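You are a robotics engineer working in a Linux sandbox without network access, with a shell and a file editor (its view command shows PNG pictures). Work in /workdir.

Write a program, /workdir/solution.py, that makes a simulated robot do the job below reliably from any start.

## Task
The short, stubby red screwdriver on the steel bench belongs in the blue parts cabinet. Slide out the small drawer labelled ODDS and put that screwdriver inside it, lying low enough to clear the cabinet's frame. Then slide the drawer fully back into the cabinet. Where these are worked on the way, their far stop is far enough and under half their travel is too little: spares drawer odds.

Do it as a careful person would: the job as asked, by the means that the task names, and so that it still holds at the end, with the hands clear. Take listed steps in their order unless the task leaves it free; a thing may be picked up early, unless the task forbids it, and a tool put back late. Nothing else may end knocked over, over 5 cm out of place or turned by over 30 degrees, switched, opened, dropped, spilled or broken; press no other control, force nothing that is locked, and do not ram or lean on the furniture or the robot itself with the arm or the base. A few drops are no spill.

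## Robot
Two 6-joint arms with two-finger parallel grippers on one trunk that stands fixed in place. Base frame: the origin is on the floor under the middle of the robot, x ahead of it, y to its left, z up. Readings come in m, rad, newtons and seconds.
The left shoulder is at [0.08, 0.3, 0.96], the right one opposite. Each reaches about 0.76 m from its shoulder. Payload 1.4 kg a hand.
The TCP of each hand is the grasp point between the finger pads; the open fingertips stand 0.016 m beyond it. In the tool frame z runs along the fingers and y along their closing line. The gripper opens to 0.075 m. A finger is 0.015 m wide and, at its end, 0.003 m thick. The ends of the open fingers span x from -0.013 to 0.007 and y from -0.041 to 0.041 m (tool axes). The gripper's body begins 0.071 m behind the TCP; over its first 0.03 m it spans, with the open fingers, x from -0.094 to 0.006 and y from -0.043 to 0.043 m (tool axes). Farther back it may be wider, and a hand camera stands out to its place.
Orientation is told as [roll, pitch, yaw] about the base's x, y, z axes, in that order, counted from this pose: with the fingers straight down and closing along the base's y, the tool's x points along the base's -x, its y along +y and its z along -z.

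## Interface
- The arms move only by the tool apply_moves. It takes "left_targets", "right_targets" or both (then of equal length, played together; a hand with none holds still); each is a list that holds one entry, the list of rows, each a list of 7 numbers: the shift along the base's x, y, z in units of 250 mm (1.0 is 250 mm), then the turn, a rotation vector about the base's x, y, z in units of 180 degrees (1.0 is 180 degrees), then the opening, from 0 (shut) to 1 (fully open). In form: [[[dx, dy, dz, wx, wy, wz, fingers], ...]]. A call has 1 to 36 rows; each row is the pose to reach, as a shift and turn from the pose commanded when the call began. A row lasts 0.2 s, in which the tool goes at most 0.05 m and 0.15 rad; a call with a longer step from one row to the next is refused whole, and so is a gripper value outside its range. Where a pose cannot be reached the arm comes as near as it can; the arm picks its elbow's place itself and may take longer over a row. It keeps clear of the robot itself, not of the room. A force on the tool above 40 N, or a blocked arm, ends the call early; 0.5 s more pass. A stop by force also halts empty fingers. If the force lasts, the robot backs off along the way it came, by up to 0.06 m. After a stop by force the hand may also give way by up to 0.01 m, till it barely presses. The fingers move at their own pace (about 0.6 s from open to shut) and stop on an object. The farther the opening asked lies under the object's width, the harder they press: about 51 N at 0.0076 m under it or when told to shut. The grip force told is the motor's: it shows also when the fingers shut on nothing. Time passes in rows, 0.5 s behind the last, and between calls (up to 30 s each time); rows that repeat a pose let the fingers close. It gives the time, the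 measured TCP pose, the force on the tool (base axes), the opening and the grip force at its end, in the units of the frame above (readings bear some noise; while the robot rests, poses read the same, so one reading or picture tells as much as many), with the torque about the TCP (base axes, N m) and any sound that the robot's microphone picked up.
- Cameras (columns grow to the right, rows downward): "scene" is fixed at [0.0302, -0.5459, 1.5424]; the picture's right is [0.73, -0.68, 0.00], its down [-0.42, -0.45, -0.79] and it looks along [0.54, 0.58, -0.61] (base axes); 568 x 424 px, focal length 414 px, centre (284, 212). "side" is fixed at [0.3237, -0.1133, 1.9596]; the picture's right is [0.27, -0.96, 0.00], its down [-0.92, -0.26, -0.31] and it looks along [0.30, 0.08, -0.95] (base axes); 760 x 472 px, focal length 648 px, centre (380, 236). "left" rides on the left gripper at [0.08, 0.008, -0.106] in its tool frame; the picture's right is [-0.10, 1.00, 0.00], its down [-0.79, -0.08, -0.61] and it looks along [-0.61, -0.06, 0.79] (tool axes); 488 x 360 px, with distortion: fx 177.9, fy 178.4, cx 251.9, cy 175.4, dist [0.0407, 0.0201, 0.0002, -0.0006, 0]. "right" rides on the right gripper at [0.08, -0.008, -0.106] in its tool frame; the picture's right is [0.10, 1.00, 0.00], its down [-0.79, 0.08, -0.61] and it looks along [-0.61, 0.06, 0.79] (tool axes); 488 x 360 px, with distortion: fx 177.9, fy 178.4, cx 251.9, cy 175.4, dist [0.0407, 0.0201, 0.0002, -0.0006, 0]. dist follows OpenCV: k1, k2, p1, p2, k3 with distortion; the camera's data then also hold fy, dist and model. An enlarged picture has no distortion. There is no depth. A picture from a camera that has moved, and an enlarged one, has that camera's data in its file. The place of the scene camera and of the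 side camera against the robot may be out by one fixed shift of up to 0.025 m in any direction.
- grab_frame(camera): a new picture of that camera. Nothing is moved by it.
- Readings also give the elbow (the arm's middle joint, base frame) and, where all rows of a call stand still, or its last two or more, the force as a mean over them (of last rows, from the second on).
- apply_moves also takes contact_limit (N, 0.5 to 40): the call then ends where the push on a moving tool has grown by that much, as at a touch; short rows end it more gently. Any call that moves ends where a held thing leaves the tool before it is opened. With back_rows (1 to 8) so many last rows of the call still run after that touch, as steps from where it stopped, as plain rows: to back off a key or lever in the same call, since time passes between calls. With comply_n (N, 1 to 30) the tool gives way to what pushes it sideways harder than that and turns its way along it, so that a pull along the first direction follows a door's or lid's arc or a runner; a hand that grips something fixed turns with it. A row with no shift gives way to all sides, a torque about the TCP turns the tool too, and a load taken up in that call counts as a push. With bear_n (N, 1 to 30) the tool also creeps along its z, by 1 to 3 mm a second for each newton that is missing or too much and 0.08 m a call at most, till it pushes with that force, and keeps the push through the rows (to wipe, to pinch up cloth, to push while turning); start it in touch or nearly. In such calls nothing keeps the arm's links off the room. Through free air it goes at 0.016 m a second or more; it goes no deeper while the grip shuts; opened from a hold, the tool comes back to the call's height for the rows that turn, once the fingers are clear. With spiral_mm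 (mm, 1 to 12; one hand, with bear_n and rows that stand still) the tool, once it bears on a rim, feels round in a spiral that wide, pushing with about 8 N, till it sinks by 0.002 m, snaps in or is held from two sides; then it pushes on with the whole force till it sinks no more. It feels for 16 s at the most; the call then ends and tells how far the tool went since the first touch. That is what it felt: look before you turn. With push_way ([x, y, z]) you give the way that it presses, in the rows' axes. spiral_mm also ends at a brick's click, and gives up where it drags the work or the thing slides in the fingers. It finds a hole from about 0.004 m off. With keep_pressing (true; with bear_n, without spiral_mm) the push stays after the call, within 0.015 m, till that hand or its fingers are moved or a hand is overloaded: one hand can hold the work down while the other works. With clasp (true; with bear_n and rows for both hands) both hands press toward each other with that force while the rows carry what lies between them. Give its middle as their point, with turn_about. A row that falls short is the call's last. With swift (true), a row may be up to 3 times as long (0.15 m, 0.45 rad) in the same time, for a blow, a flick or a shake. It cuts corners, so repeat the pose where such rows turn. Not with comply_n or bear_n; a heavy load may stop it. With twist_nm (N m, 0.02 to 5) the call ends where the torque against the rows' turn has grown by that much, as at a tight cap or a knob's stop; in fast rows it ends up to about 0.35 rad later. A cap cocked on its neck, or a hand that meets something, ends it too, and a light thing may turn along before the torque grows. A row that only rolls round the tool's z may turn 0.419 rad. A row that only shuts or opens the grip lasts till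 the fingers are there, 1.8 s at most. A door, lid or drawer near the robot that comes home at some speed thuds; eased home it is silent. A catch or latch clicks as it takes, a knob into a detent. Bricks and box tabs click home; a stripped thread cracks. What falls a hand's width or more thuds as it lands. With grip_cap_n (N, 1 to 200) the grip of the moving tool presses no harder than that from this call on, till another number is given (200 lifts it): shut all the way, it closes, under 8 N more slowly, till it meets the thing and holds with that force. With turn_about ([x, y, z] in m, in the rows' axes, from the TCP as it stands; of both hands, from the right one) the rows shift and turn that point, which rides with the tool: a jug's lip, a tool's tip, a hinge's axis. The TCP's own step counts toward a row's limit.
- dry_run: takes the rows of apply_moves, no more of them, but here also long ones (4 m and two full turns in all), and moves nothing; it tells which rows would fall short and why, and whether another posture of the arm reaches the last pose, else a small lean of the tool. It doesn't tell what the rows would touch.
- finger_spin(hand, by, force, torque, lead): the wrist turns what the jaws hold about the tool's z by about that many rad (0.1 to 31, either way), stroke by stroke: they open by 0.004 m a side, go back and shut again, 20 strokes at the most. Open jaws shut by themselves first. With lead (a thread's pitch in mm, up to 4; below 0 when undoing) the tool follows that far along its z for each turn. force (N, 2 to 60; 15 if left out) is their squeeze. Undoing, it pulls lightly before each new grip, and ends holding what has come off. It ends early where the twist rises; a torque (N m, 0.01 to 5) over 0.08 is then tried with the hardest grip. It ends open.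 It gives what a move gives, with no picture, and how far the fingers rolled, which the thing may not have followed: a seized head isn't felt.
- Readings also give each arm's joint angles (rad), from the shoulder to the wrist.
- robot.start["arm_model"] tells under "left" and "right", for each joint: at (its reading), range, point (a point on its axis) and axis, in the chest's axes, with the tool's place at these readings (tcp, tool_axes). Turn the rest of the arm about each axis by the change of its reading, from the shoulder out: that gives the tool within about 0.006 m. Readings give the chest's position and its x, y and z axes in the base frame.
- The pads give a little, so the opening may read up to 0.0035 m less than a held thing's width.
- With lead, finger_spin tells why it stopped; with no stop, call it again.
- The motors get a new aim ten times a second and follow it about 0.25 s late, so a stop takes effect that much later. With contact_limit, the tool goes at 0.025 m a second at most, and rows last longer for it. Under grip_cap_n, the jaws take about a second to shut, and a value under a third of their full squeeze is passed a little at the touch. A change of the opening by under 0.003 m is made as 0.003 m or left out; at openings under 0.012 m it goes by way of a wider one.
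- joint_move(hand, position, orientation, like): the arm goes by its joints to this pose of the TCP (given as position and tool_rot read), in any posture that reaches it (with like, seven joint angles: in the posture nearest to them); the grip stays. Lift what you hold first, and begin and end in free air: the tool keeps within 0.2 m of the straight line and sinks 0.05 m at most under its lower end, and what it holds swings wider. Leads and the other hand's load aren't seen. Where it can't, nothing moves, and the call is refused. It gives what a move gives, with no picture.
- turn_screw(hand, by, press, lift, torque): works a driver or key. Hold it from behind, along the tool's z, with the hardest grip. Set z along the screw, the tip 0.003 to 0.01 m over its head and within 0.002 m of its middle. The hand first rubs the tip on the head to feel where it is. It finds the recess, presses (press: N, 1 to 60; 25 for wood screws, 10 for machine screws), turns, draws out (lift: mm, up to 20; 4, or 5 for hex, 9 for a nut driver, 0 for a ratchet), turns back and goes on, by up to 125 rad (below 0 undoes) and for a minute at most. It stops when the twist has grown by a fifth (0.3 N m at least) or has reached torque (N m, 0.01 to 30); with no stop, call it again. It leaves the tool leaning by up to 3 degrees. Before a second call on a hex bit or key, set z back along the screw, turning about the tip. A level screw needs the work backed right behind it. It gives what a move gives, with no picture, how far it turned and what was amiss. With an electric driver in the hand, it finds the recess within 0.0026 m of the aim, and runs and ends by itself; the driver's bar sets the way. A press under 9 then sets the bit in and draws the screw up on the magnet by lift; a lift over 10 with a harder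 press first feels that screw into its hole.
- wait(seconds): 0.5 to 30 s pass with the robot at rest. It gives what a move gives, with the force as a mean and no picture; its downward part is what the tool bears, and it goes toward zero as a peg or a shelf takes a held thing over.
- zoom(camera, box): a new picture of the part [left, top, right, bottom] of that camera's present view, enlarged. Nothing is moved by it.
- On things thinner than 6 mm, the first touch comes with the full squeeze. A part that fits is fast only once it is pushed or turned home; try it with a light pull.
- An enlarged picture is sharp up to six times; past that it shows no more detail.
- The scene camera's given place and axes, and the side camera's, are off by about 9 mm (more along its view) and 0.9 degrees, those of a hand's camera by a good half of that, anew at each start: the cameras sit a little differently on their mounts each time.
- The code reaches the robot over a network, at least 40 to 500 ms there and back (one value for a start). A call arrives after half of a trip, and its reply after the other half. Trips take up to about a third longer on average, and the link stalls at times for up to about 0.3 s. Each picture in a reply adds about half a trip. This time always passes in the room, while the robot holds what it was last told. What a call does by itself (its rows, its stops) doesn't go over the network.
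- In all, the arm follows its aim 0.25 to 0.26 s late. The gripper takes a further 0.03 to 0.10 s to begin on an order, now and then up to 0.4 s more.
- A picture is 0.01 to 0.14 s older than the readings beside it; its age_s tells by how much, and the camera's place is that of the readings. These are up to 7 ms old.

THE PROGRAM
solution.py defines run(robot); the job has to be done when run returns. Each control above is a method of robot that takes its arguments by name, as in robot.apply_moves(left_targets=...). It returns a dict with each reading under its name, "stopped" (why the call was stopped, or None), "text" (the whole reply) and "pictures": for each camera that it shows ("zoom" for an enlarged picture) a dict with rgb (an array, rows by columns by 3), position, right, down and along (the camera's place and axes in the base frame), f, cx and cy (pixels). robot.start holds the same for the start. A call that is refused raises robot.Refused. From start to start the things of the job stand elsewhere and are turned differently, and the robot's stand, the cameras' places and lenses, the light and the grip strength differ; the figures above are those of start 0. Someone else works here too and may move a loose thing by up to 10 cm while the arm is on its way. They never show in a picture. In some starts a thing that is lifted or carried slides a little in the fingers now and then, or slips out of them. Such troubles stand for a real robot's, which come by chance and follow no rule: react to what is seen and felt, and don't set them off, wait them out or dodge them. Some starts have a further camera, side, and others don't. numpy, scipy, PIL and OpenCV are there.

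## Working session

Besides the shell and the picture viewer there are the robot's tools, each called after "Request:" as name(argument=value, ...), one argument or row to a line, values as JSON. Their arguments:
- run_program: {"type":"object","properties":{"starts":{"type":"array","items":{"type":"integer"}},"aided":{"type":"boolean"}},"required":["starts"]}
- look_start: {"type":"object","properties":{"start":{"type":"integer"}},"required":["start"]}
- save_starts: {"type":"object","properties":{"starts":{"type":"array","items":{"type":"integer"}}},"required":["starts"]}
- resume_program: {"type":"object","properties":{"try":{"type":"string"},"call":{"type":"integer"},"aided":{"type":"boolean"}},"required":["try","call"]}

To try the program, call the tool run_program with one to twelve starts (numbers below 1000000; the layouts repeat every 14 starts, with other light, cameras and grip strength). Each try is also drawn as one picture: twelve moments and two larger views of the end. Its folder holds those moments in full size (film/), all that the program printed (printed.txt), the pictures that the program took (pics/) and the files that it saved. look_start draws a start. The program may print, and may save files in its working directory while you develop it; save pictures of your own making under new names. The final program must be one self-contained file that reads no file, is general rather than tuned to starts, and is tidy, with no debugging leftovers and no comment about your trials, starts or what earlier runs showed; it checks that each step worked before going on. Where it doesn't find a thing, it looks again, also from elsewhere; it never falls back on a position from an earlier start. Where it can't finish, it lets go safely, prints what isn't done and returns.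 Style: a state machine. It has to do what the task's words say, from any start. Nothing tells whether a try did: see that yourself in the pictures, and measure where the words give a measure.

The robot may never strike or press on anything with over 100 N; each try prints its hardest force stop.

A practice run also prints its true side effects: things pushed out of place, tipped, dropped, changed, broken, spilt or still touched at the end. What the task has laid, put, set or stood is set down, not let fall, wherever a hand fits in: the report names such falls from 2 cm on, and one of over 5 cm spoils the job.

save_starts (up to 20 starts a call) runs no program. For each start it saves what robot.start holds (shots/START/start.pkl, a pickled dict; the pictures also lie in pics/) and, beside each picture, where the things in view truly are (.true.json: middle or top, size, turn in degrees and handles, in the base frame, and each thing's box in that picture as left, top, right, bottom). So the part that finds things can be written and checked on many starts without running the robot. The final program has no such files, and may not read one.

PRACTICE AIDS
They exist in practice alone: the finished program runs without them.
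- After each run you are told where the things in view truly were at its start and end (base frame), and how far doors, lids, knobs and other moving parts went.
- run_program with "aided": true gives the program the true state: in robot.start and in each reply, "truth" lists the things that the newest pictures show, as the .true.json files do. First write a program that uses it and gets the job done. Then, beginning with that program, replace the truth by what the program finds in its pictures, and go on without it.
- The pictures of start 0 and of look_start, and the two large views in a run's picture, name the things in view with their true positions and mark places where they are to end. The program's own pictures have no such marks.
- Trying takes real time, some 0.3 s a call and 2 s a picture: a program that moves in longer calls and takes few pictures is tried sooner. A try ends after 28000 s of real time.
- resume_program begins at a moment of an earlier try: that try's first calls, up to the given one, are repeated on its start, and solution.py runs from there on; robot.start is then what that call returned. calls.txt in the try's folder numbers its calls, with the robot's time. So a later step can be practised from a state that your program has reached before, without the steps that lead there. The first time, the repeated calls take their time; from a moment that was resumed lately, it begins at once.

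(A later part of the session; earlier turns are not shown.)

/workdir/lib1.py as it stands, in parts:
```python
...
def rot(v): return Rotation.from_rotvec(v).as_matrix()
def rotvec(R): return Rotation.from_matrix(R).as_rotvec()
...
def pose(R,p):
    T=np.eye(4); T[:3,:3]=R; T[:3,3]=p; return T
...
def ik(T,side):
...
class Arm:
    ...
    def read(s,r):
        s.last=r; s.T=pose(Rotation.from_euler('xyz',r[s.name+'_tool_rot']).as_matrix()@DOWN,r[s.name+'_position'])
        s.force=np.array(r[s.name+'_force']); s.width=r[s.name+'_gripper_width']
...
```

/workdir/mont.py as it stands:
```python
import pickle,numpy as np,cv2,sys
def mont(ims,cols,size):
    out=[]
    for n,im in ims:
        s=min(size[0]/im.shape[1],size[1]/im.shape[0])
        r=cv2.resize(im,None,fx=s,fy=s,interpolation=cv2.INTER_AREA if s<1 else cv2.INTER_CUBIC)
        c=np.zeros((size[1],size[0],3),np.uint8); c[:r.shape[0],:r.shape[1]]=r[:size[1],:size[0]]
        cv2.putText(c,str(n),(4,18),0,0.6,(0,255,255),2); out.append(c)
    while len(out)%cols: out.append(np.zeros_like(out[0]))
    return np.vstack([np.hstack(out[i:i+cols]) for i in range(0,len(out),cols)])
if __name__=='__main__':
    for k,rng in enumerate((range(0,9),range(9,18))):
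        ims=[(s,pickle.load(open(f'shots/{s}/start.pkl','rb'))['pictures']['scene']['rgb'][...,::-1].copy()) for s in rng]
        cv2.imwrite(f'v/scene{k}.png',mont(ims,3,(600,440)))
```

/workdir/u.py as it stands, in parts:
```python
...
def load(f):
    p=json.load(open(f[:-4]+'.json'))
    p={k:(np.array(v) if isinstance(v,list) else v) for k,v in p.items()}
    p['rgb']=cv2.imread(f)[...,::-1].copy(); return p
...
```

```bash
cd /workdir; ls runs/004_start0; cat > d1.py <<'E'
from lib1 import *
from mont import mont
S=[0,1,2,5,6,8,9,12]
D={s:pickle.load(open(f'runs/004_start{s}/data.pkl','rb')) for s in S}
if __name__=='__main__':
    ims=[(f"{s} {x['tag']}",x['pic']['rgb'][...,::-1].copy()) for s in (1,) for x in D[s]['shots']]
    ims+=[(f"{s} {x['tag']}",x['pic']['rgb'][...,::-1].copy()) for s in (9,) for x in D[s]['shots'] if x['tag']=='sdz'][1:]
    cv2.imwrite('v/a.png',mont(ims,4,(488,360)))
    for s in (0,1):
      for n,side in(('right',-1),):
        prev=None
        for l in D[s]['log'][n]:
            qc=ik(l['cmd'],side)[0]; qm=ik(l['T'],side)[0]
            print(s,np.sign(np.round(qc-prev,2)) if prev is not None else '',((qm-qc)*1000).round(),((l['T']-l['cmd'])[:3,3]*1000).round(1),l['F']); prev=qc
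E
python3 d1.py
```

```text
calls.txt
data.pkl
film
film.png
pics
printed.txt
solution.py
0  [ 2.  3. 13. -5. -0.  2.] [-1.5  0.5 -3.7] [-1.8 -1.  -2.8]
0 [ 1.  1. -1. -1. -1.  1.] [  4. -10.  15.  -1.   8.   3.] [-3.7  1.5 -1.2] [-4.7 -3.9 -6.2]
0 [ 1. -1.  1. -1. -1. -1.] [-0.  8. -4.  8.  8. 13.] [-0.3  1.7 -3.1] [3.5 2.3 4.5]
0 [-1. -1.  1.  1.  1. -1.] [  7.   6.   1.  -7. -13.  10.] [ 2.3 -0.2 -1.6] [ 4.5 -0.2  4.5]
0 [ 1.  1.  1. -1. -1.  1.] [ -0. -17.   2.  15.   4.  -7.] [-2.1  0.2  3.9] [ 2.3 -1.2  0.9]
0 [ 0.  1.  1. -1.  0.  0.] [-1. -9. -4.  6.  2.  1.] [0.6 0.2 4.8] [-2.6  0.2  3.9]
0 [-1.  1. -1.  1.  1.  0.] [  4. -11.  12. -14.  -6.   0.] [-2.5  1.4  4.7] [-6.  -0.5  2.5]
1  [-1.  7. -1.  4. -0.  1.] [-0.2 -0.1 -1.1] [ 0.1  0.6 -2.1]
1 [ 1.  1. -1. -1. -1.  1.] [ 1. -8. 17. -2.  2. -2.] [-2.9 -0.5 -2. ] [-5.4 -4.6 -6.4]
1 [ 1. -1.  1. -1. -1. -1.] [-3.  7. -8. 11.  7.  8.] [ 0.   0.1 -1.6] [2.9 0.3 2.6]
1 [-1. -1.  1.  1.  1. -1.] [ 10.   2.  -0. -11.  -7.  10.] [ 3.1  1.4 -0.2] [4.2 0.9 4.4]
```

View /workdir/v/a.png

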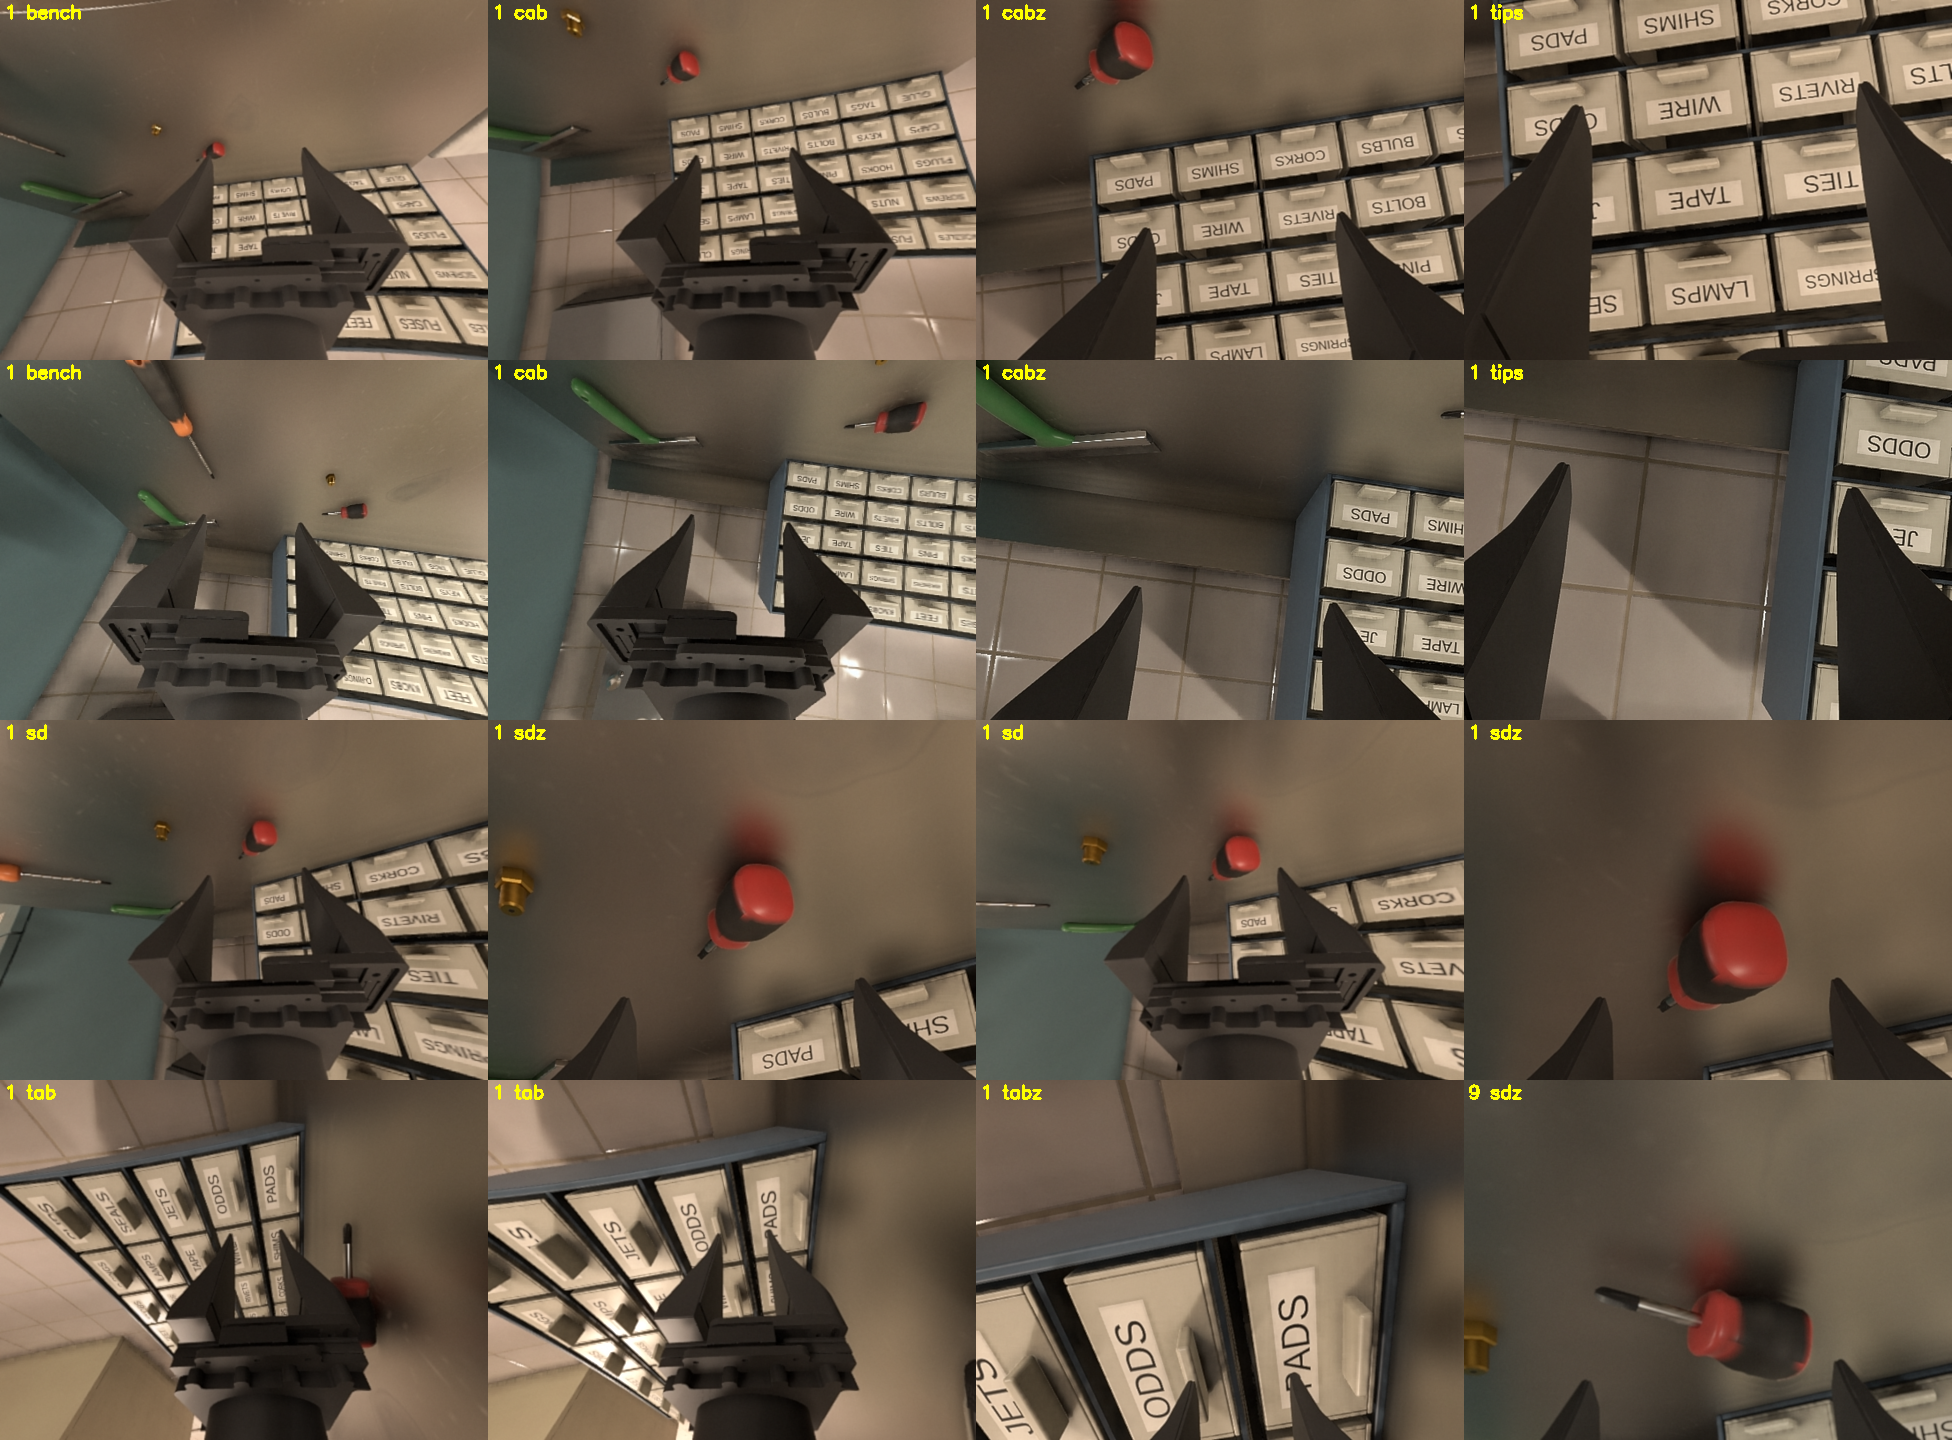

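```bash
cd /workdir
cat > vis1.py <<'E'
from lib1 import *
from scipy import ndimage
from scipy.optimize import least_squares
PITCH=np.array([0.1055,0.075])
LABEL=np.array([0.0704,0.020])
def move(T,X): return np.asarray(X)@T[:3,:3].T+T[:3,3]
inv=np.linalg.inv
class View:
    def __init__(s,pic):
        s.rgb=pic['rgb'].astype(np.float32); s.grey=cv2.cvtColor(s.rgb,cv2.COLOR_RGB2GRAY)
        s.pose=pose(Rotation.from_matrix(np.column_stack([pic['right'],pic['down'],pic['along']])).as_matrix(),pic['position'])
        s.f=np.array([pic['f'],pic.get('fy',pic['f'])]); s.c=np.array([pic['cx'],pic['cy']])-0.5
        s.dist=np.array(pic.get('dist',np.zeros(5)),float)
    def pixels(s,X,cam):
        P=(np.asarray(X)-cam[:3,3])@cam[:3,:3]; z=P[...,2:]
        n=np.where(z>1e-3,P[...,:2]/np.maximum(z,1e-3),9.).clip(-9,9); x,y=n[...,0],n[...,1]; r=x*x+y*y; k1,k2,p1,p2,k3=s.dist
        g=1+r*(k1+r*(k2+r*k3))
        return np.stack([x*g+2*p1*x*y+p2*(r+2*x*x),y*g+p1*(r+2*y*y)+2*p2*x*y],-1)*s.f+s.c
    def sample(s,im,X,cam,fill=0):
        uv=s.pixels(X,cam).clip(-1e4,1e4).astype(np.float32); sh=uv.shape[:-1]; uv=uv.reshape(-1,sh[-1],2)
        return cv2.remap(im,uv,None,cv2.INTER_LINEAR,borderMode=cv2.BORDER_CONSTANT,borderValue=(fill,)*3).reshape(sh+im.shape[2:])
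def face_grid(half,step,centre=(0,0,0)):
    ny,nz=np.round(np.array(half)/step).astype(int)
    y,z=np.meshgrid(np.arange(ny,-ny-1,-1)*step,np.arange(nz,-nz-1,-1)*step)
    return np.stack([0*y,y,z],-1)+centre
def front_template(step):
    g=face_grid((0.056,0.046),step); y,z=abs(g[...,1]),g[...,2]
    t=np.where((y<0.049)&(z<0.020)&(z>-0.040),0.85,0.15); t[(y<0.035)&(abs(z)<0.010)]=1; t[(y<0.026)&(abs(z)<0.006)]=0.68
    keep=z[:,0]<0.031
    return cv2.GaussianBlur(t.astype(np.float32),(0,0),0.8)[keep],np.array([(t.shape[1]-1)/2,(t.shape[0]-1)/2-(~keep).sum()])
def find_fronts(view,cam,step=0.002):
    g=face_grid((0.7,0.4),step); im=cv2.GaussianBlur(view.sample(view.grey,g,cam),(0,0),0.8)
    t,c=front_template(step); sc=cv2.matchTemplate(im,t,cv2.TM_CCOEFF_NORMED)
    r,k=np.nonzero((sc==ndimage.maximum_filter(sc,(21,31)))&(sc>0.5))
    return g[r+int(c[1]),k+int(c[0])],sc[r,k]
def nudge(cam,d): return pose(rot(d[:3])@cam[:3,:3],cam[:3,3]+d[3:6])
def on_face(P,cam,new):
    "points P of the face as seen from cam -> where the same rays hit from new"
    d=(P-cam[:3,3])@cam[:3,:3]@new[:3,:3].T
    return new[:3,3]-d*(new[0,3]/d[:,:1])
def lattice(view,cam):
    P,sc=find_fronts(view,cam)
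    if len(P)<3: return None
    d=np.zeros(6); r0=np.linalg.norm(P[:,1:],axis=1); 
    for rad in np.sort(r0)[2]+np.array([0.02,0.1,0.2,0.35,1]):
        Q=on_face(P,cam,nudge(cam,d)); N=np.round(Q[:,1:]/PITCH); use=r0<=rad
        f=lambda d:np.r_[((on_face(P,cam,nudge(cam,d))[:,1:]-N*PITCH)[use]*sc[use,None]).ravel()/0.002,d[:3]/0.08,d[3:]/0.03]
        d=least_squares(f,d,loss='soft_l1').x
    new=nudge(cam,d); Q=on_face(P,cam,new)[:,1:]; N=np.round(Q/PITCH); good=np.abs(Q-N*PITCH).max(1)<0.006
    return new,N[good].astype(int),sc[good],sc[~good]
def label_edges(view,cam,centres,span):
    "points on label borders"
    base=[(y,s*LABEL[1]/2,0,s) for s in(1,-1) for y in(-.028,-.014,0,.014,.028)]+[(s*LABEL[0]/2,z,s,0) for s in(1,-1) for z in(-.004,.004)]
    base=np.array(base); n=np.c_[0*base[:,0],base[:,2:]]; t=np.cross([1,0,0],n)
    P=(centres[:,None]+np.c_[0*base[:,0],base[:,:2]]).reshape(-1,3); n=np.tile(n,(len(centres),1)); t=np.tile(t,(len(centres),1))
    step=0.00025; off=np.arange(-span-0.003,span+0.0031,step); al=np.linspace(-0.004,0.004,9)
    X=P[:,None,None]+n[:,None,None]*off[None,:,None,None]+t[:,None,None]*al[None,None,:,None]
    pr=view.sample(view.grey,X,cam,np.nan); pr=np.sort(pr,2); pr=np.where(np.isnan(pr[...,-1]),np.nan,pr[...,3:].mean(2))
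    pr=np.log(pr+5); gr=-ndimage.gaussian_filter1d(pr,3,axis=1,order=1)[:,12:-12]
    ok=np.isfinite(pr).all(1); gr[~ok]=0; k=gr.argmax(1); i=np.arange(len(P))
    drop=pr[i,k+12-6]-pr[i,k+12+8]; ok&=(k>0)&(k<gr.shape[1]-1)&(drop>0.04)&(drop<0.5)
    return P[ok],n[ok],(P+n*off[12:-12][k][:,None])[ok],(i//len(base))[ok]
def refine(views,cam,cells):
    C=np.c_[np.zeros(len(cells)),np.array(cells)*PITCH]
    for span in(0.004,0.0025,0.002):
        P,n,Q,w=[np.concatenate(x) for x in zip(*[label_edges(v,cam,C,span) for v in views])]
        if len(P)<20: return None
        hor=np.abs(n[:,1])
        f=lambda d:np.r_[(((on_face(Q,cam,nudge(cam,d))-P)*n).sum(1)-d[6]*hor-d[7]*(1-hor))/0.0004,d[:3]/0.1,d[3:6]/0.03,d[6:]/0.0005]
        r=least_squares(f,np.zeros(8),loss='cauchy',x_scale=0.001); cam=nudge(cam,r.x)
    res=r.fun[:len(P)]; cov=inv(r.jac.T@r.jac)
    return cam,len(P),(abs(res)<2).mean(),np.median(abs(res))*0.4,r.x[6:]*1000,np.sqrt(np.diag(cov))[:6]
E
cat > t1.py <<'E'
from vis1 import *
from d1 import D
cells=[(i,j) for i in range(6) for j in range(-1,4)]
obs=[]
for s,d in D.items():
    cab=pose(np.eye(3),d['H']+[0.018,0,0.025]); 
    for x in d['shots']:
        v=View(x['pic']); cam0=inv(cab)@v.pose
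        r=lattice(v,cam0)
        if r is None: print(s,x['hand'],x['tag'],'none'); continue
        q=refine([v],r[0],cells)
        if q is None: print(s,x['hand'],x['tag'],'norefine'); continue
        cam=q[0]; obs.append((s,x,cam,q))
        if s in(0,1): print(s,x['hand'][0],x['tag'].ljust(5),len(r[1]),len(r[3]),'rot',np.degrees(rotvec(cam[:3,:3]@cam0[:3,:3].T)).round(1),'pos',((cam-cam0)[:3,3]*1000).round(1),q[1],round(q[2],2),round(q[3],2),q[4].round(1),'sd',np.degrees(q[5][:3]).max().round(2),(q[5][3:]*1000).max().round(1))
E
python3 t1.py
```

```text
0 l bench 9 35 rot [-1.2 -1.1 -2.7] pos [ -0.7   7.8 -54.6] 88 0.57 0.62 [ 0.3 -0.2] sd 0.39 3.4
0 l cab   22 23 rot [-1.3 -3.5 -2.1] pos [-11.    2.6   1. ] 321 0.79 0.42 [0.6 0.8] sd 0.09 0.7
0 l cabz  21 33 rot [-1.3 -3.5 -2.2] pos [-9.8  3.4  0.8] 323 0.95 0.15 [0.1 0.1] sd 0.09 0.7
0 l tips  3 25 rot [  8.8 -22.8 -14.8] pos [  97.9  108.  -107.2] 31 0.58 0.4 [0.1 0.5] sd 0.35 2.2
0 r bench 21 32 rot [ 2.3 -2.1  0.6] pos [-0.6 -2.7 -5.1] 273 0.73 0.43 [0.2 0.4] sd 0.05 0.5
0 r cab   17 50 rot [ 1.6  2.  -1. ] pos [ 2.6 13.  28.9] 227 0.61 0.55 [0.1 0.3] sd 0.11 0.9
0 r cabz  10 27 rot [ 1.9 -2.3  1.2] pos [ 1.3 -2.9 -4. ] 194 0.98 0.23 [-0.  0.] sd 0.13 1.0
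0 r tips  12 18 rot [ 1.9 -1.9  1.3] pos [ 2.3 -3.5 -0.9] 137 0.99 0.05 [-0.1  0. ] sd 0.19 1.5
0 l sd    6 37 rot [ -4.4  -4.4 -30.5] pos [182.1 232.7 -22.9] 61 0.56 0.57 [0.  0.1] sd 0.09 0.6
0 left sdz norefine
0 l sd    2 38 rot [ -4.9  19.  -10. ] pos [ 82.4  24.9 105.2] 59 0.68 0.41 [1.4 0.7] sd 0.2 1.2
0 left sdz norefine
0 r tab   6 29 rot [  2.6   1.5 -17.1] pos [ 11.2 129.2  27.3] 46 0.67 0.48 [0.4 0.1] sd 0.23 1.2
0 r tab   1 32 rot [-6.3 -8.6 17.9] pos [  9.8 -68.3 -21.9] 30 0.6 0.43 [-0.2 -0.2] sd 0.38 1.4
0 r tabz  2 16 rot [-2.8 -7.5  6.1] pos [  6.6 -29.2 -11.8] 26 0.81 0.18 [ 0. -0.] sd 0.78 2.8
1 l bench 5 46 rot [ 2.4  8.3 -0.3] pos [ 32.   -3.5 105.1] 118 0.58 0.57 [-0.   0.9] sd 0.16 1.3
1 l cab   18 43 rot [ 2.8  4.7 -1.5] pos [ 2.3  8.7 72.8] 284 0.9 0.28 [0.2 0.7] sd 0.08 0.7
1 l cabz  8 39 rot [ 1.9 -4.1 -9.5] pos [-0.7 79.   5.7] 111 0.65 0.41 [ 0.3 -0.2] sd 0.23 1.8
1 l tips  3 24 rot [  3.4  -1.4 -17.2] pos [ 33.9 133.7  30.6] 56 0.66 0.29 [ 0.2 -0.1] sd 0.57 4.2
1 r bench 13 38 rot [-2.2 -0.1  1.6] pos [ 0.7 -4.7 -1.4] 227 0.81 0.35 [0.4 0.4] sd 0.05 0.6
1 r cab   11 37 rot [-2.6  0.1  0.9] pos [ 2.8 -5.7 -4.2] 255 0.88 0.42 [0.3 0.5] sd 0.06 0.6
1 r cabz  9 25 rot [ 1.2 -0.6 24.4] pos [ 127.3 -158.8  -18.9] 33 0.67 0.35 [-0.1 -0.7] sd 0.17 1.9
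1 right tips norefine
1 l sd    3 24 rot [ 2.6  4.5 -1.4] pos [ 5.8 -1.2  0.8] 79 0.9 0.2 [0.1 0.2] sd 0.24 1.6
1 left sdz norefine
1 l sd    1 24 rot [-7.7 -8.6 -5.9] pos [-27.9  47.6 -97.6] 23 0.83 0.22 [ 0.4 -0.4] sd 0.34 2.4
1 left sdz norefine
1 l tab   2 37 rot [ 12.1 -21.4  -4.6] pos [  28.3   42.7 -152.5] 51 0.59 0.65 [ 1.5 -0.1] sd 0.16 1.4
1 l tab   4 28 rot [  8.  -16.8  -6. ] pos [ 18.7  17.2 -85.2] 49 0.67 0.45 [0.2 0.2] sd 0.05 0.3
1 left tabz norefine
2 right tips norefine
2 left sdz norefine
2 left sdz norefine
2 left tabz norefine
5 right sdz norefine
6 left sdz norefine
6 right tabz norefine
8 left sdz norefine
8 left sdz norefine
8 right tabz norefine
9 left sdz norefine
9 left sdz norefine
9 left tabz norefine
12 left sdz norefine
12 left sdz norefine
```

```bash
cd /workdir; cat > t2.py <<'E'
from vis1 import *
from d1 import D
from mont import mont
ims=[]
for s,idx in((0,(0,1,5,8,10,12,13)),(1,(1,8,10,12,13))):
    d=D[s]; cab=pose(np.eye(3),d['H']+[0.018,0,0.025]); 
    for k in idx:
        x=d['shots'][k]; v=View(x['pic']); cam=inv(cab)@v.pose
        g=face_grid((0.7,0.4),0.002); im=v.sample(v.rgb,g,cam).astype('u1')[...,::-1].copy()
        P,sc=find_fronts(v,cam)
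        for p,c in zip(P,sc):
            u=(int(350-p[1]/.002),int(200-p[2]/.002)); cv2.circle(im,u,2,(0,0,255),-1); cv2.putText(im,str(int(c*100)),u,0,0.4,(0,255,0) if c>.7 else (255,255,0))
        ims.append((f"{s} {x['tag']}",im[40:300,40:450]))
cv2.imwrite('v/a.png',mont(ims,3,(574,364)))
E
python3 t2.py
```

```text
(no output)
```

View /workdir/v/a.png

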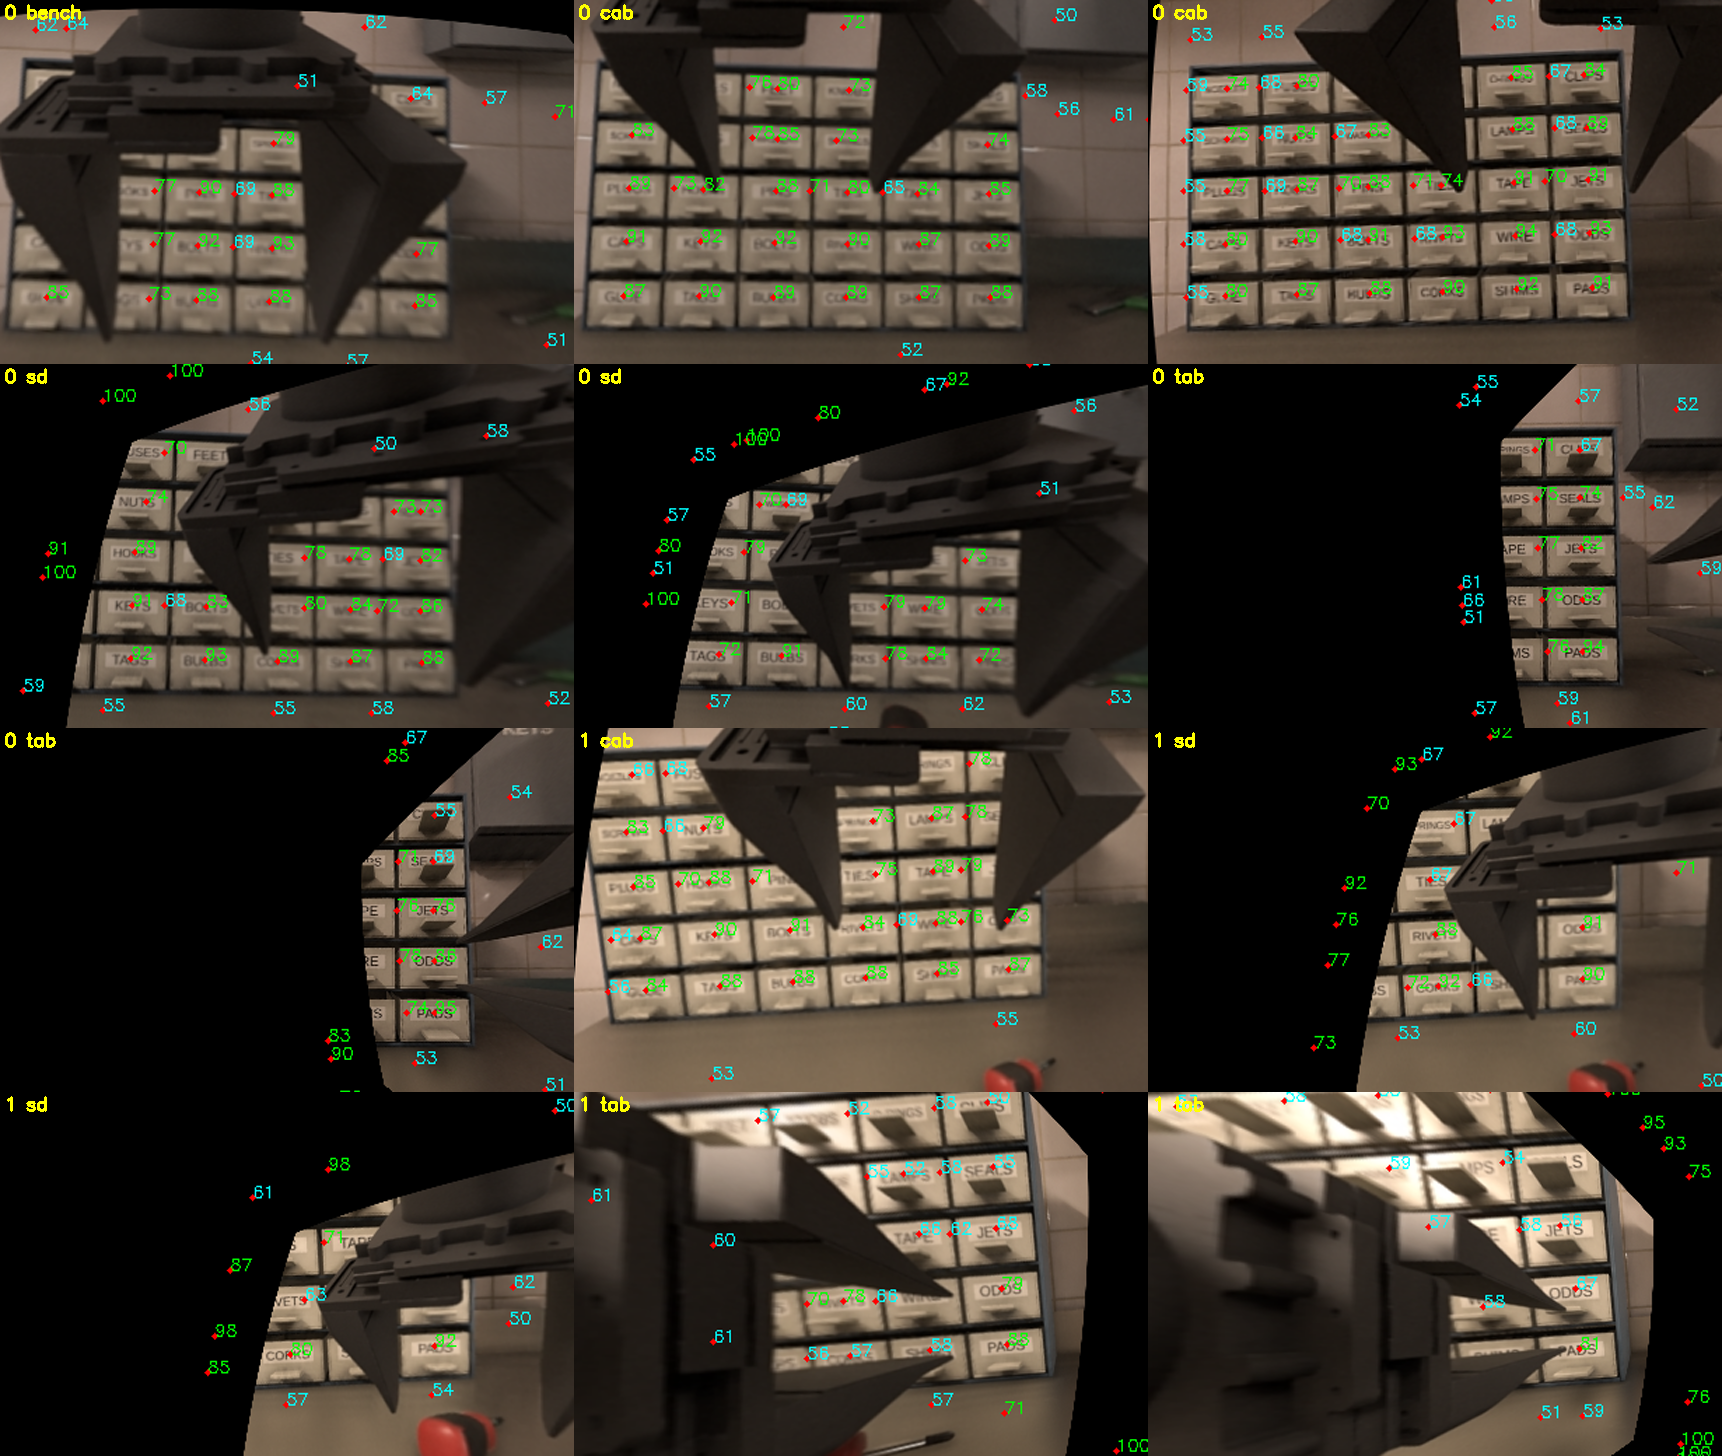

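```bash
cd /workdir; python3 - <<'E'
s=open('vis1.py').read()
s=s.replace('''def face_grid(''','''def finger(w,side):
    z=np.array([0.016,-0.005,-0.02,-0.035,-0.043,-0.053,-0.071]); t=np.array([.003,.007,.011,.0165,.0195,.023,.023]); xb=np.array([-.007,-.025,-.040,-.065,-.094,-.094,-.094])
    return np.array([[np.c_[x+0*z,side*(w/2+y),z] for x in(0.006,xb)] for y in(0*t,t)]).reshape(4,-1,3)
BODY=np.array([[x,y,z] for x in(0.008,-0.094) for y in(-0.052,0.052) for z in(-0.058,-0.1)])
def hand_mask(view,cam_in_tool,w):
    m=np.zeros(view.grey.shape,np.uint8)
    parts=[BODY]+[finger(w,s)[:,i:i+2].reshape(-1,3) for s in(1,-1) for i in range(6)]
    for P in parts: cv2.fillConvexPoly(m,cv2.convexHull(view.pixels(P,cam_in_tool).clip(-3000,3000).astype(np.int32)),1)
    k=int(view.f[0]*0.045)*2+1
    return cv2.dilate(m,np.ones((k,k),np.uint8))>0
def face_grid(''')
s=s.replace('''im=cv2.GaussianBlur(view.sample(view.grey,g,cam),(0,0),0.8)
    t,c=front_template(step); sc=cv2.matchTemplate(im,t,cv2.TM_CCOEFF_NORMED)
    r,k=np.nonzero((sc==ndimage.maximum_filter(sc,(21,31)))&(sc>0.5))''','''im=view.sample(view.grey,g,cam,np.nan); bad=np.isnan(im); im=cv2.GaussianBlur(np.nan_to_num(im),(0,0),0.8)
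    t,c=front_template(step); sc=cv2.matchTemplate(im,t,cv2.TM_CCOEFF_NORMED)
    sc[cv2.matchTemplate(bad.astype('f4'),np.ones_like(t),cv2.TM_CCORR)>0.03*t.size]=0
    r,k=np.nonzero((sc==ndimage.maximum_filter(sc,(51,75)))&(sc>0.72))''')
s=s.replace('''    d=np.zeros(6); r0=np.linalg.norm(P[:,1:],axis=1); 
    for rad in np.sort(r0)[2]+np.array([0.02,0.1,0.2,0.35,1]):
        Q=on_face(P,cam,nudge(cam,d)); N=np.round(Q[:,1:]/PITCH); use=r0<=rad''','''    a=np.radians(np.arange(-8,8.1,1)); W=np.stack(np.meshgrid(a,a,a),-1).reshape(-1,3)
    rays=np.einsum('hij,nj->hni',rot(W),P-cam[:3,3]); Q=(cam[:3,3]-rays*cam[0,3]/rays[...,:1])[...,1:]
    N=np.clip(np.round(Q/PITCH),[0,-1],[5,3]); e=np.linalg.norm(Q-N*PITCH,axis=2)
    d=np.r_[W[np.argmax(np.exp(-(e/0.015)**2).sum(1)-(W**2).sum(1)/0.1**2)],0,0,0]
    for rad in (0.02,0.01):
        Q=on_face(P,cam,nudge(cam,d)); N=np.round(Q[:,1:]/PITCH); use=np.linalg.norm(Q[:,1:]-N*PITCH,axis=1)<rad''')
s=s.replace("if len(P)<3: return None\n    a","if len(P)<2: return None\n    a").replace("d[3:]/0.03]","d[3:]/0.01]")
open('vis1.py','w').write(s)
s=open('t1.py').read()
s=s.replace("cam0=inv(cab)@v.pose","cam0=inv(cab)@v.pose; v.grey[hand_mask(v,inv(x['T'])@v.pose,x['w'])]=np.nan").replace("if s in(0,1)","if s in(0,1,9)")
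s=s.replace("print(s,x['hand'],x['tag'],'none'); ","").replace("print(s,x['hand'],x['tag'],'norefine'); ","")
s+="pickle.dump([(s,x['hand'],x['tag'],x['q'],x['T'],View(x['pic']).pose,pose(np.eye(3),D[s]['H']+[0.018,0,0.025])@cam,q[1:]) for s,x,cam,q in obs],open('obs.pkl','wb'))\n"
open('t1.py','w').write(s)
E
python3 t1.py
```

```text
0 l bench 2 0 rot [-2.2 -4.4 -1.9] pos [-13.6   2.4  -6.9] 53 0.79 0.34 [0.7 0.6] sd 0.42 3.6
0 l cab   16 0 rot [-1.3 -3.5 -2.1] pos [-11.4   2.4   1.4] 253 0.78 0.37 [0.6 0.9] sd 0.1 0.8
0 l cabz  11 1 rot [-1.3 -3.6 -2.2] pos [-10.1   3.2   0.7] 265 0.94 0.13 [0.1 0.1] sd 0.1 0.8
0 l tips  2 0 rot [-1.4 -3.2 -2.1] pos [-9.   2.5  3.9] 111 0.99 0.13 [0.1 0.1] sd 0.26 2.0
0 r bench 9 0 rot [ 2.3 -2.   0.5] pos [-1.  -2.  -4.6] 166 0.69 0.44 [0.3 0.4] sd 0.09 0.8
0 r cab   18 0 rot [ 1.9 -2.   1.1] pos [ 1.7 -2.  -2. ] 332 0.78 0.4 [0.1 0.4] sd 0.06 0.5
0 r cabz  6 0 rot [ 1.9 -2.2  1.3] pos [ 1.5 -3.7 -3.9] 170 0.99 0.22 [ 0. -0.] sd 0.16 1.2
0 l sd    4 0 rot [-1.7 -4.4 -2.3] pos [-3.9  8.3 -3.1] 129 0.85 0.32 [0.3 0.7] sd 0.19 1.4
0 r tab   4 0 rot [ 0.2 -2.3  0.6] pos [-1.9 -3.3  5.5] 97 0.98 0.09 [0.1 0. ] sd 0.14 0.7
1 l bench 3 0 rot [ 1.8  4.7 -1.6] pos [5.  8.2 6.3] 111 0.85 0.33 [0.4 0.5] sd 0.14 1.5
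1 l cab   13 0 rot [ 2.8  4.8 -1.6] pos [ 2.3  9.  -1.6] 256 0.84 0.3 [0.2 0.7] sd 0.07 0.6
1 l cabz  6 0 rot [ 2.9  4.4 -1.4] pos [ 1.7  7.9 -5.1] 133 0.98 0.06 [0.1 0. ] sd 0.17 1.3
1 l tips  2 0 rot [ 2.8  4.5 -1.9] pos [ 3.3 11.3 71.1] 105 0.98 0.1 [0.1 0. ] sd 0.2 1.6
1 r bench 7 0 rot [-2.2 -0.1  1.6] pos [ 0.9 -4.5 -2. ] 141 0.88 0.27 [0.5 0.5] sd 0.07 1.2
1 r cab   11 0 rot [-2.5  0.   1. ] pos [ 3.5 -5.7 -5.1] 224 0.87 0.36 [0.3 0.5] sd 0.07 0.7
1 l tab   2 0 rot [ 3.7  5.8 -2.2] pos [ 12.1   8.9 -11.9] 55 0.8 0.33 [0.4 0.1] sd 0.3 1.5
9 l bench 5 0 rot [ 1.7  0.  -1.5] pos [ 1.3  5.7 -4. ] 79 0.89 0.36 [0.7 0.7] sd 0.17 1.7
9 l cab   16 0 rot [ 2.2 -0.1 -0.2] pos [ 6.3  0.6 -6. ] 243 0.85 0.36 [0.6 1. ] sd 0.07 0.6
9 l cabz  8 0 rot [ 2.3 -0.4 -0.2] pos [ 5.8  0.4 -9.2] 162 0.96 0.13 [0.1 0.2] sd 0.15 1.1
9 l tips  3 0 rot [ 2.1 -0.3 -0.8] pos [ 6.9  5.2 -8.2] 86 0.95 0.15 [0.1 0.1] sd 0.43 3.2
9 r bench 7 0 rot [-0.6 -1.5  0. ] pos [-4.1  4.2 -3.7] 142 0.82 0.36 [0.6 0.7] sd 0.08 1.2
9 r cab   14 0 rot [-0.6 -1.1 -0.2] pos [-2.6  4.4 -1.8] 230 0.85 0.32 [0.5 0.7] sd 0.06 0.6
9 r cabz  2 0 rot [-0.6 -1.3 -0.1] pos [-3.1  3.3 -3.7] 58 1.0 0.03 [0. 0.] sd 0.39 3.1
9 l tab   4 0 rot [2.  0.5 1.3] pos [12.1 -3.2 -4.7] 107 0.94 0.25 [0.1 0.5] sd 0.1 0.5
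```

```bash
cd /workdir; python3 - <<'E'
s=open('vis1.py').read()
s=s[:s.index('def label_edges')]
s+='''
# border samples: y, z, outward y, outward z
FRONT_RIM=np.array([(y,z,0,np.sign(z)) for z in(0.020,-0.040) for y in(-.04,-.028,.028,.04)]+[(s*.049,z,s,0) for s in(1,-1) for z in(.012,-.018,-.03)])
LABEL_RIM=np.array([(y,s*0.010,0,s) for s in(1,-1) for y in(-.029,-.015,0,.015,.029)]+[(s*.0352,z,s,0) for s in(1,-1) for z in(-.004,0,.004)])
def border_points(view,cam,centres,rim,span,drops):
    P=(centres[:,None]+np.pad(rim[:,:2],((0,0),(1,0)))).reshape(-1,3)
    n=np.tile(np.pad(rim[:,2:],((0,0),(1,0))),(len(centres),1)); t=np.cross([1,0,0],n)
    step=max(0.00025,span/25); off=np.arange(-12,13+2*round(span/step))*step-round(span/step)*step
    X=P[:,None,None]+n[:,None,None]*off[:,None,None]+t[:,None,None]*np.linspace(-.0055,.0055,9)[:,None]
    pr=view.sample(view.grey,X,cam,np.nan); pr=np.log(np.sort(pr,2)[...,5:].mean(2)+5)
    gr=-ndimage.gaussian_filter1d(pr,2.5,axis=1,order=1)[:,12:-12]
    drop=pr[:,5:-19]-pr[:,19:-5]
    peak=(gr>np.roll(gr,1,1))&(gr>=np.roll(gr,-1,1))&(drop>drops[0])&(drop<drops[1]); peak[:,[0,-1]]=False
    k=np.where(peak,gr,0).argmax(1); ok=peak.any(1)
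    return P[ok],n[ok],(P+n*off[12:-12][k][:,None])[ok]
def track(views,cam,cells,prior=(0.03,0.008)):
    C=np.c_[np.zeros(len(cells)),np.array(cells)*PITCH]; d=np.zeros(6); new=cam
    for rim,span,drops,noise in ((FRONT_RIM,.022,(.35,9),.004),(FRONT_RIM,.012,(.35,9),.003),(LABEL_RIM,.006,(.05,.5),.0012),(LABEL_RIM,.003,(.05,.5),.0006),(LABEL_RIM,.002,(.05,.5),.0004)):
        P,n,Q=[np.concatenate(x) for x in zip(*[border_points(v,new,C,rim,span,drops) for v in views])]
        if len(P)<12: return None
        hor=np.abs(n[:,1]); old=new
        f=lambda d:np.r_[(((on_face(Q,old,nudge(cam,d))-P)*n).sum(1)-d[6]*hor-d[7]*(1-hor))/noise,np.repeat(np.r_[d[:3]/prior[0],d[3:6]/prior[1],d[6:]/noise]/3,9)]
        r=least_squares(f,np.r_[d[:6],0,0],loss='cauchy',x_scale=0.001); d=r.x; new=nudge(cam,d)
    res=r.fun[:len(P)]; cov=inv(r.jac.T@r.jac)
    return new,len(P),(abs(res)<2).mean(),np.median(abs(res))*0.4,r.x[6:]*1000,np.sqrt(np.diag(cov))[:6]
'''
open('vis1.py','w').write(s)
E
cat > t1.py <<'E'
from vis1 import *
from d1 import D
cells=[(i,j) for i in range(6) for j in range(-1,4)]
obs=[]
for s,d in D.items():
    cab=pose(np.eye(3),d['H']+[0.018,0,0.025]); err={}
    for x in sorted(d['shots'],key=lambda x:x['tag']!='cab'):
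        v=View(x['pic']); cam0=inv(cab)@v.pose; v.grey[hand_mask(v,inv(x['T'])@v.pose,x['w'])]=np.nan
        h=x['hand']
        pr=nudge(cam0,err[h]) if h in err else lattice(v,cam0)[0]
        q=track([v],pr,cells)
        if q is None: print(s,h,x['tag'],'fail'); continue
        cam=q[0]; obs.append((s,x,cam,q)); e=np.r_[rotvec(cam[:3,:3]@cam0[:3,:3].T),(cam-cam0)[:3,3]]
        if q[1]>40 and q[2]>0.7: err[h]=e
        if s in(0,1,9) or q[2]<0.75: print(s,h[0],x['tag'].ljust(5),'rot',np.degrees(e[:3]).round(1),'pos',(e[3:]*1000).round(1),q[1],round(q[2],2),round(q[3],2),q[4].round(1),'sd',np.degrees(q[5][:3]).max().round(2),(q[5][3:]*1000).max().round(1))
pickle.dump([(s,x['hand'],x['tag'],x['q'],x['T'],View(x['pic']).pose,pose(np.eye(3),D[s]['H']+[0.018,0,0.025])@cam,q[1:]) for s,x,cam,q in obs],open('obs.pkl','wb'))
E
time python3 t1.py
```

```text
Traceback (most recent call last):
  File "/workdir/t1.py", line 11, in <module>
    q=track([v],pr,cells)
  File "/workdir/vis1.py", line 83, in track
    P,n,Q=[np.concatenate(x) for x in zip(*[border_points(v,new,C,rim,span,drops) for v in views])]
                                            ~~~~~~~~~~~~~^^^^^^^^^^^^^^^^^^^^^^^^
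  File "/workdir/vis1.py", line 74, in border_points
    pr=view.sample(view.grey,X,cam,np.nan); pr=np.log(np.sort(pr,2)[...,5:].mean(2)+5)
  File "/workdir/vis1.py", line 21, in sample
    return cv2.remap(im,uv,None,cv2.INTER_LINEAR,borderMode=cv2.BORDER_CONSTANT,borderValue=(fill,)*3).reshape(sh+im.shape[2:])
           ~~~~~~~~~^^^^^^^^^^^^^^^^^^^^^^^^^^^^^^^^^^^^^^^^^^^^^^^^^^^^^^^^^^^^^^^^^^^^^^^^^^^^^^^^^^
cv2.error: OpenCV(4.12.0) /io/opencv/modules/imgproc/src/imgwarp.cpp:1713: error: (-215:Assertion failed) dst.cols < SHRT_MAX && dst.rows < SHRT_MAX && src.cols < SHRT_MAX && src.rows < SHRT_MAX in function 'remap'


real	0m0.755s
user	0m0.746s
sys	0m0.133s
```

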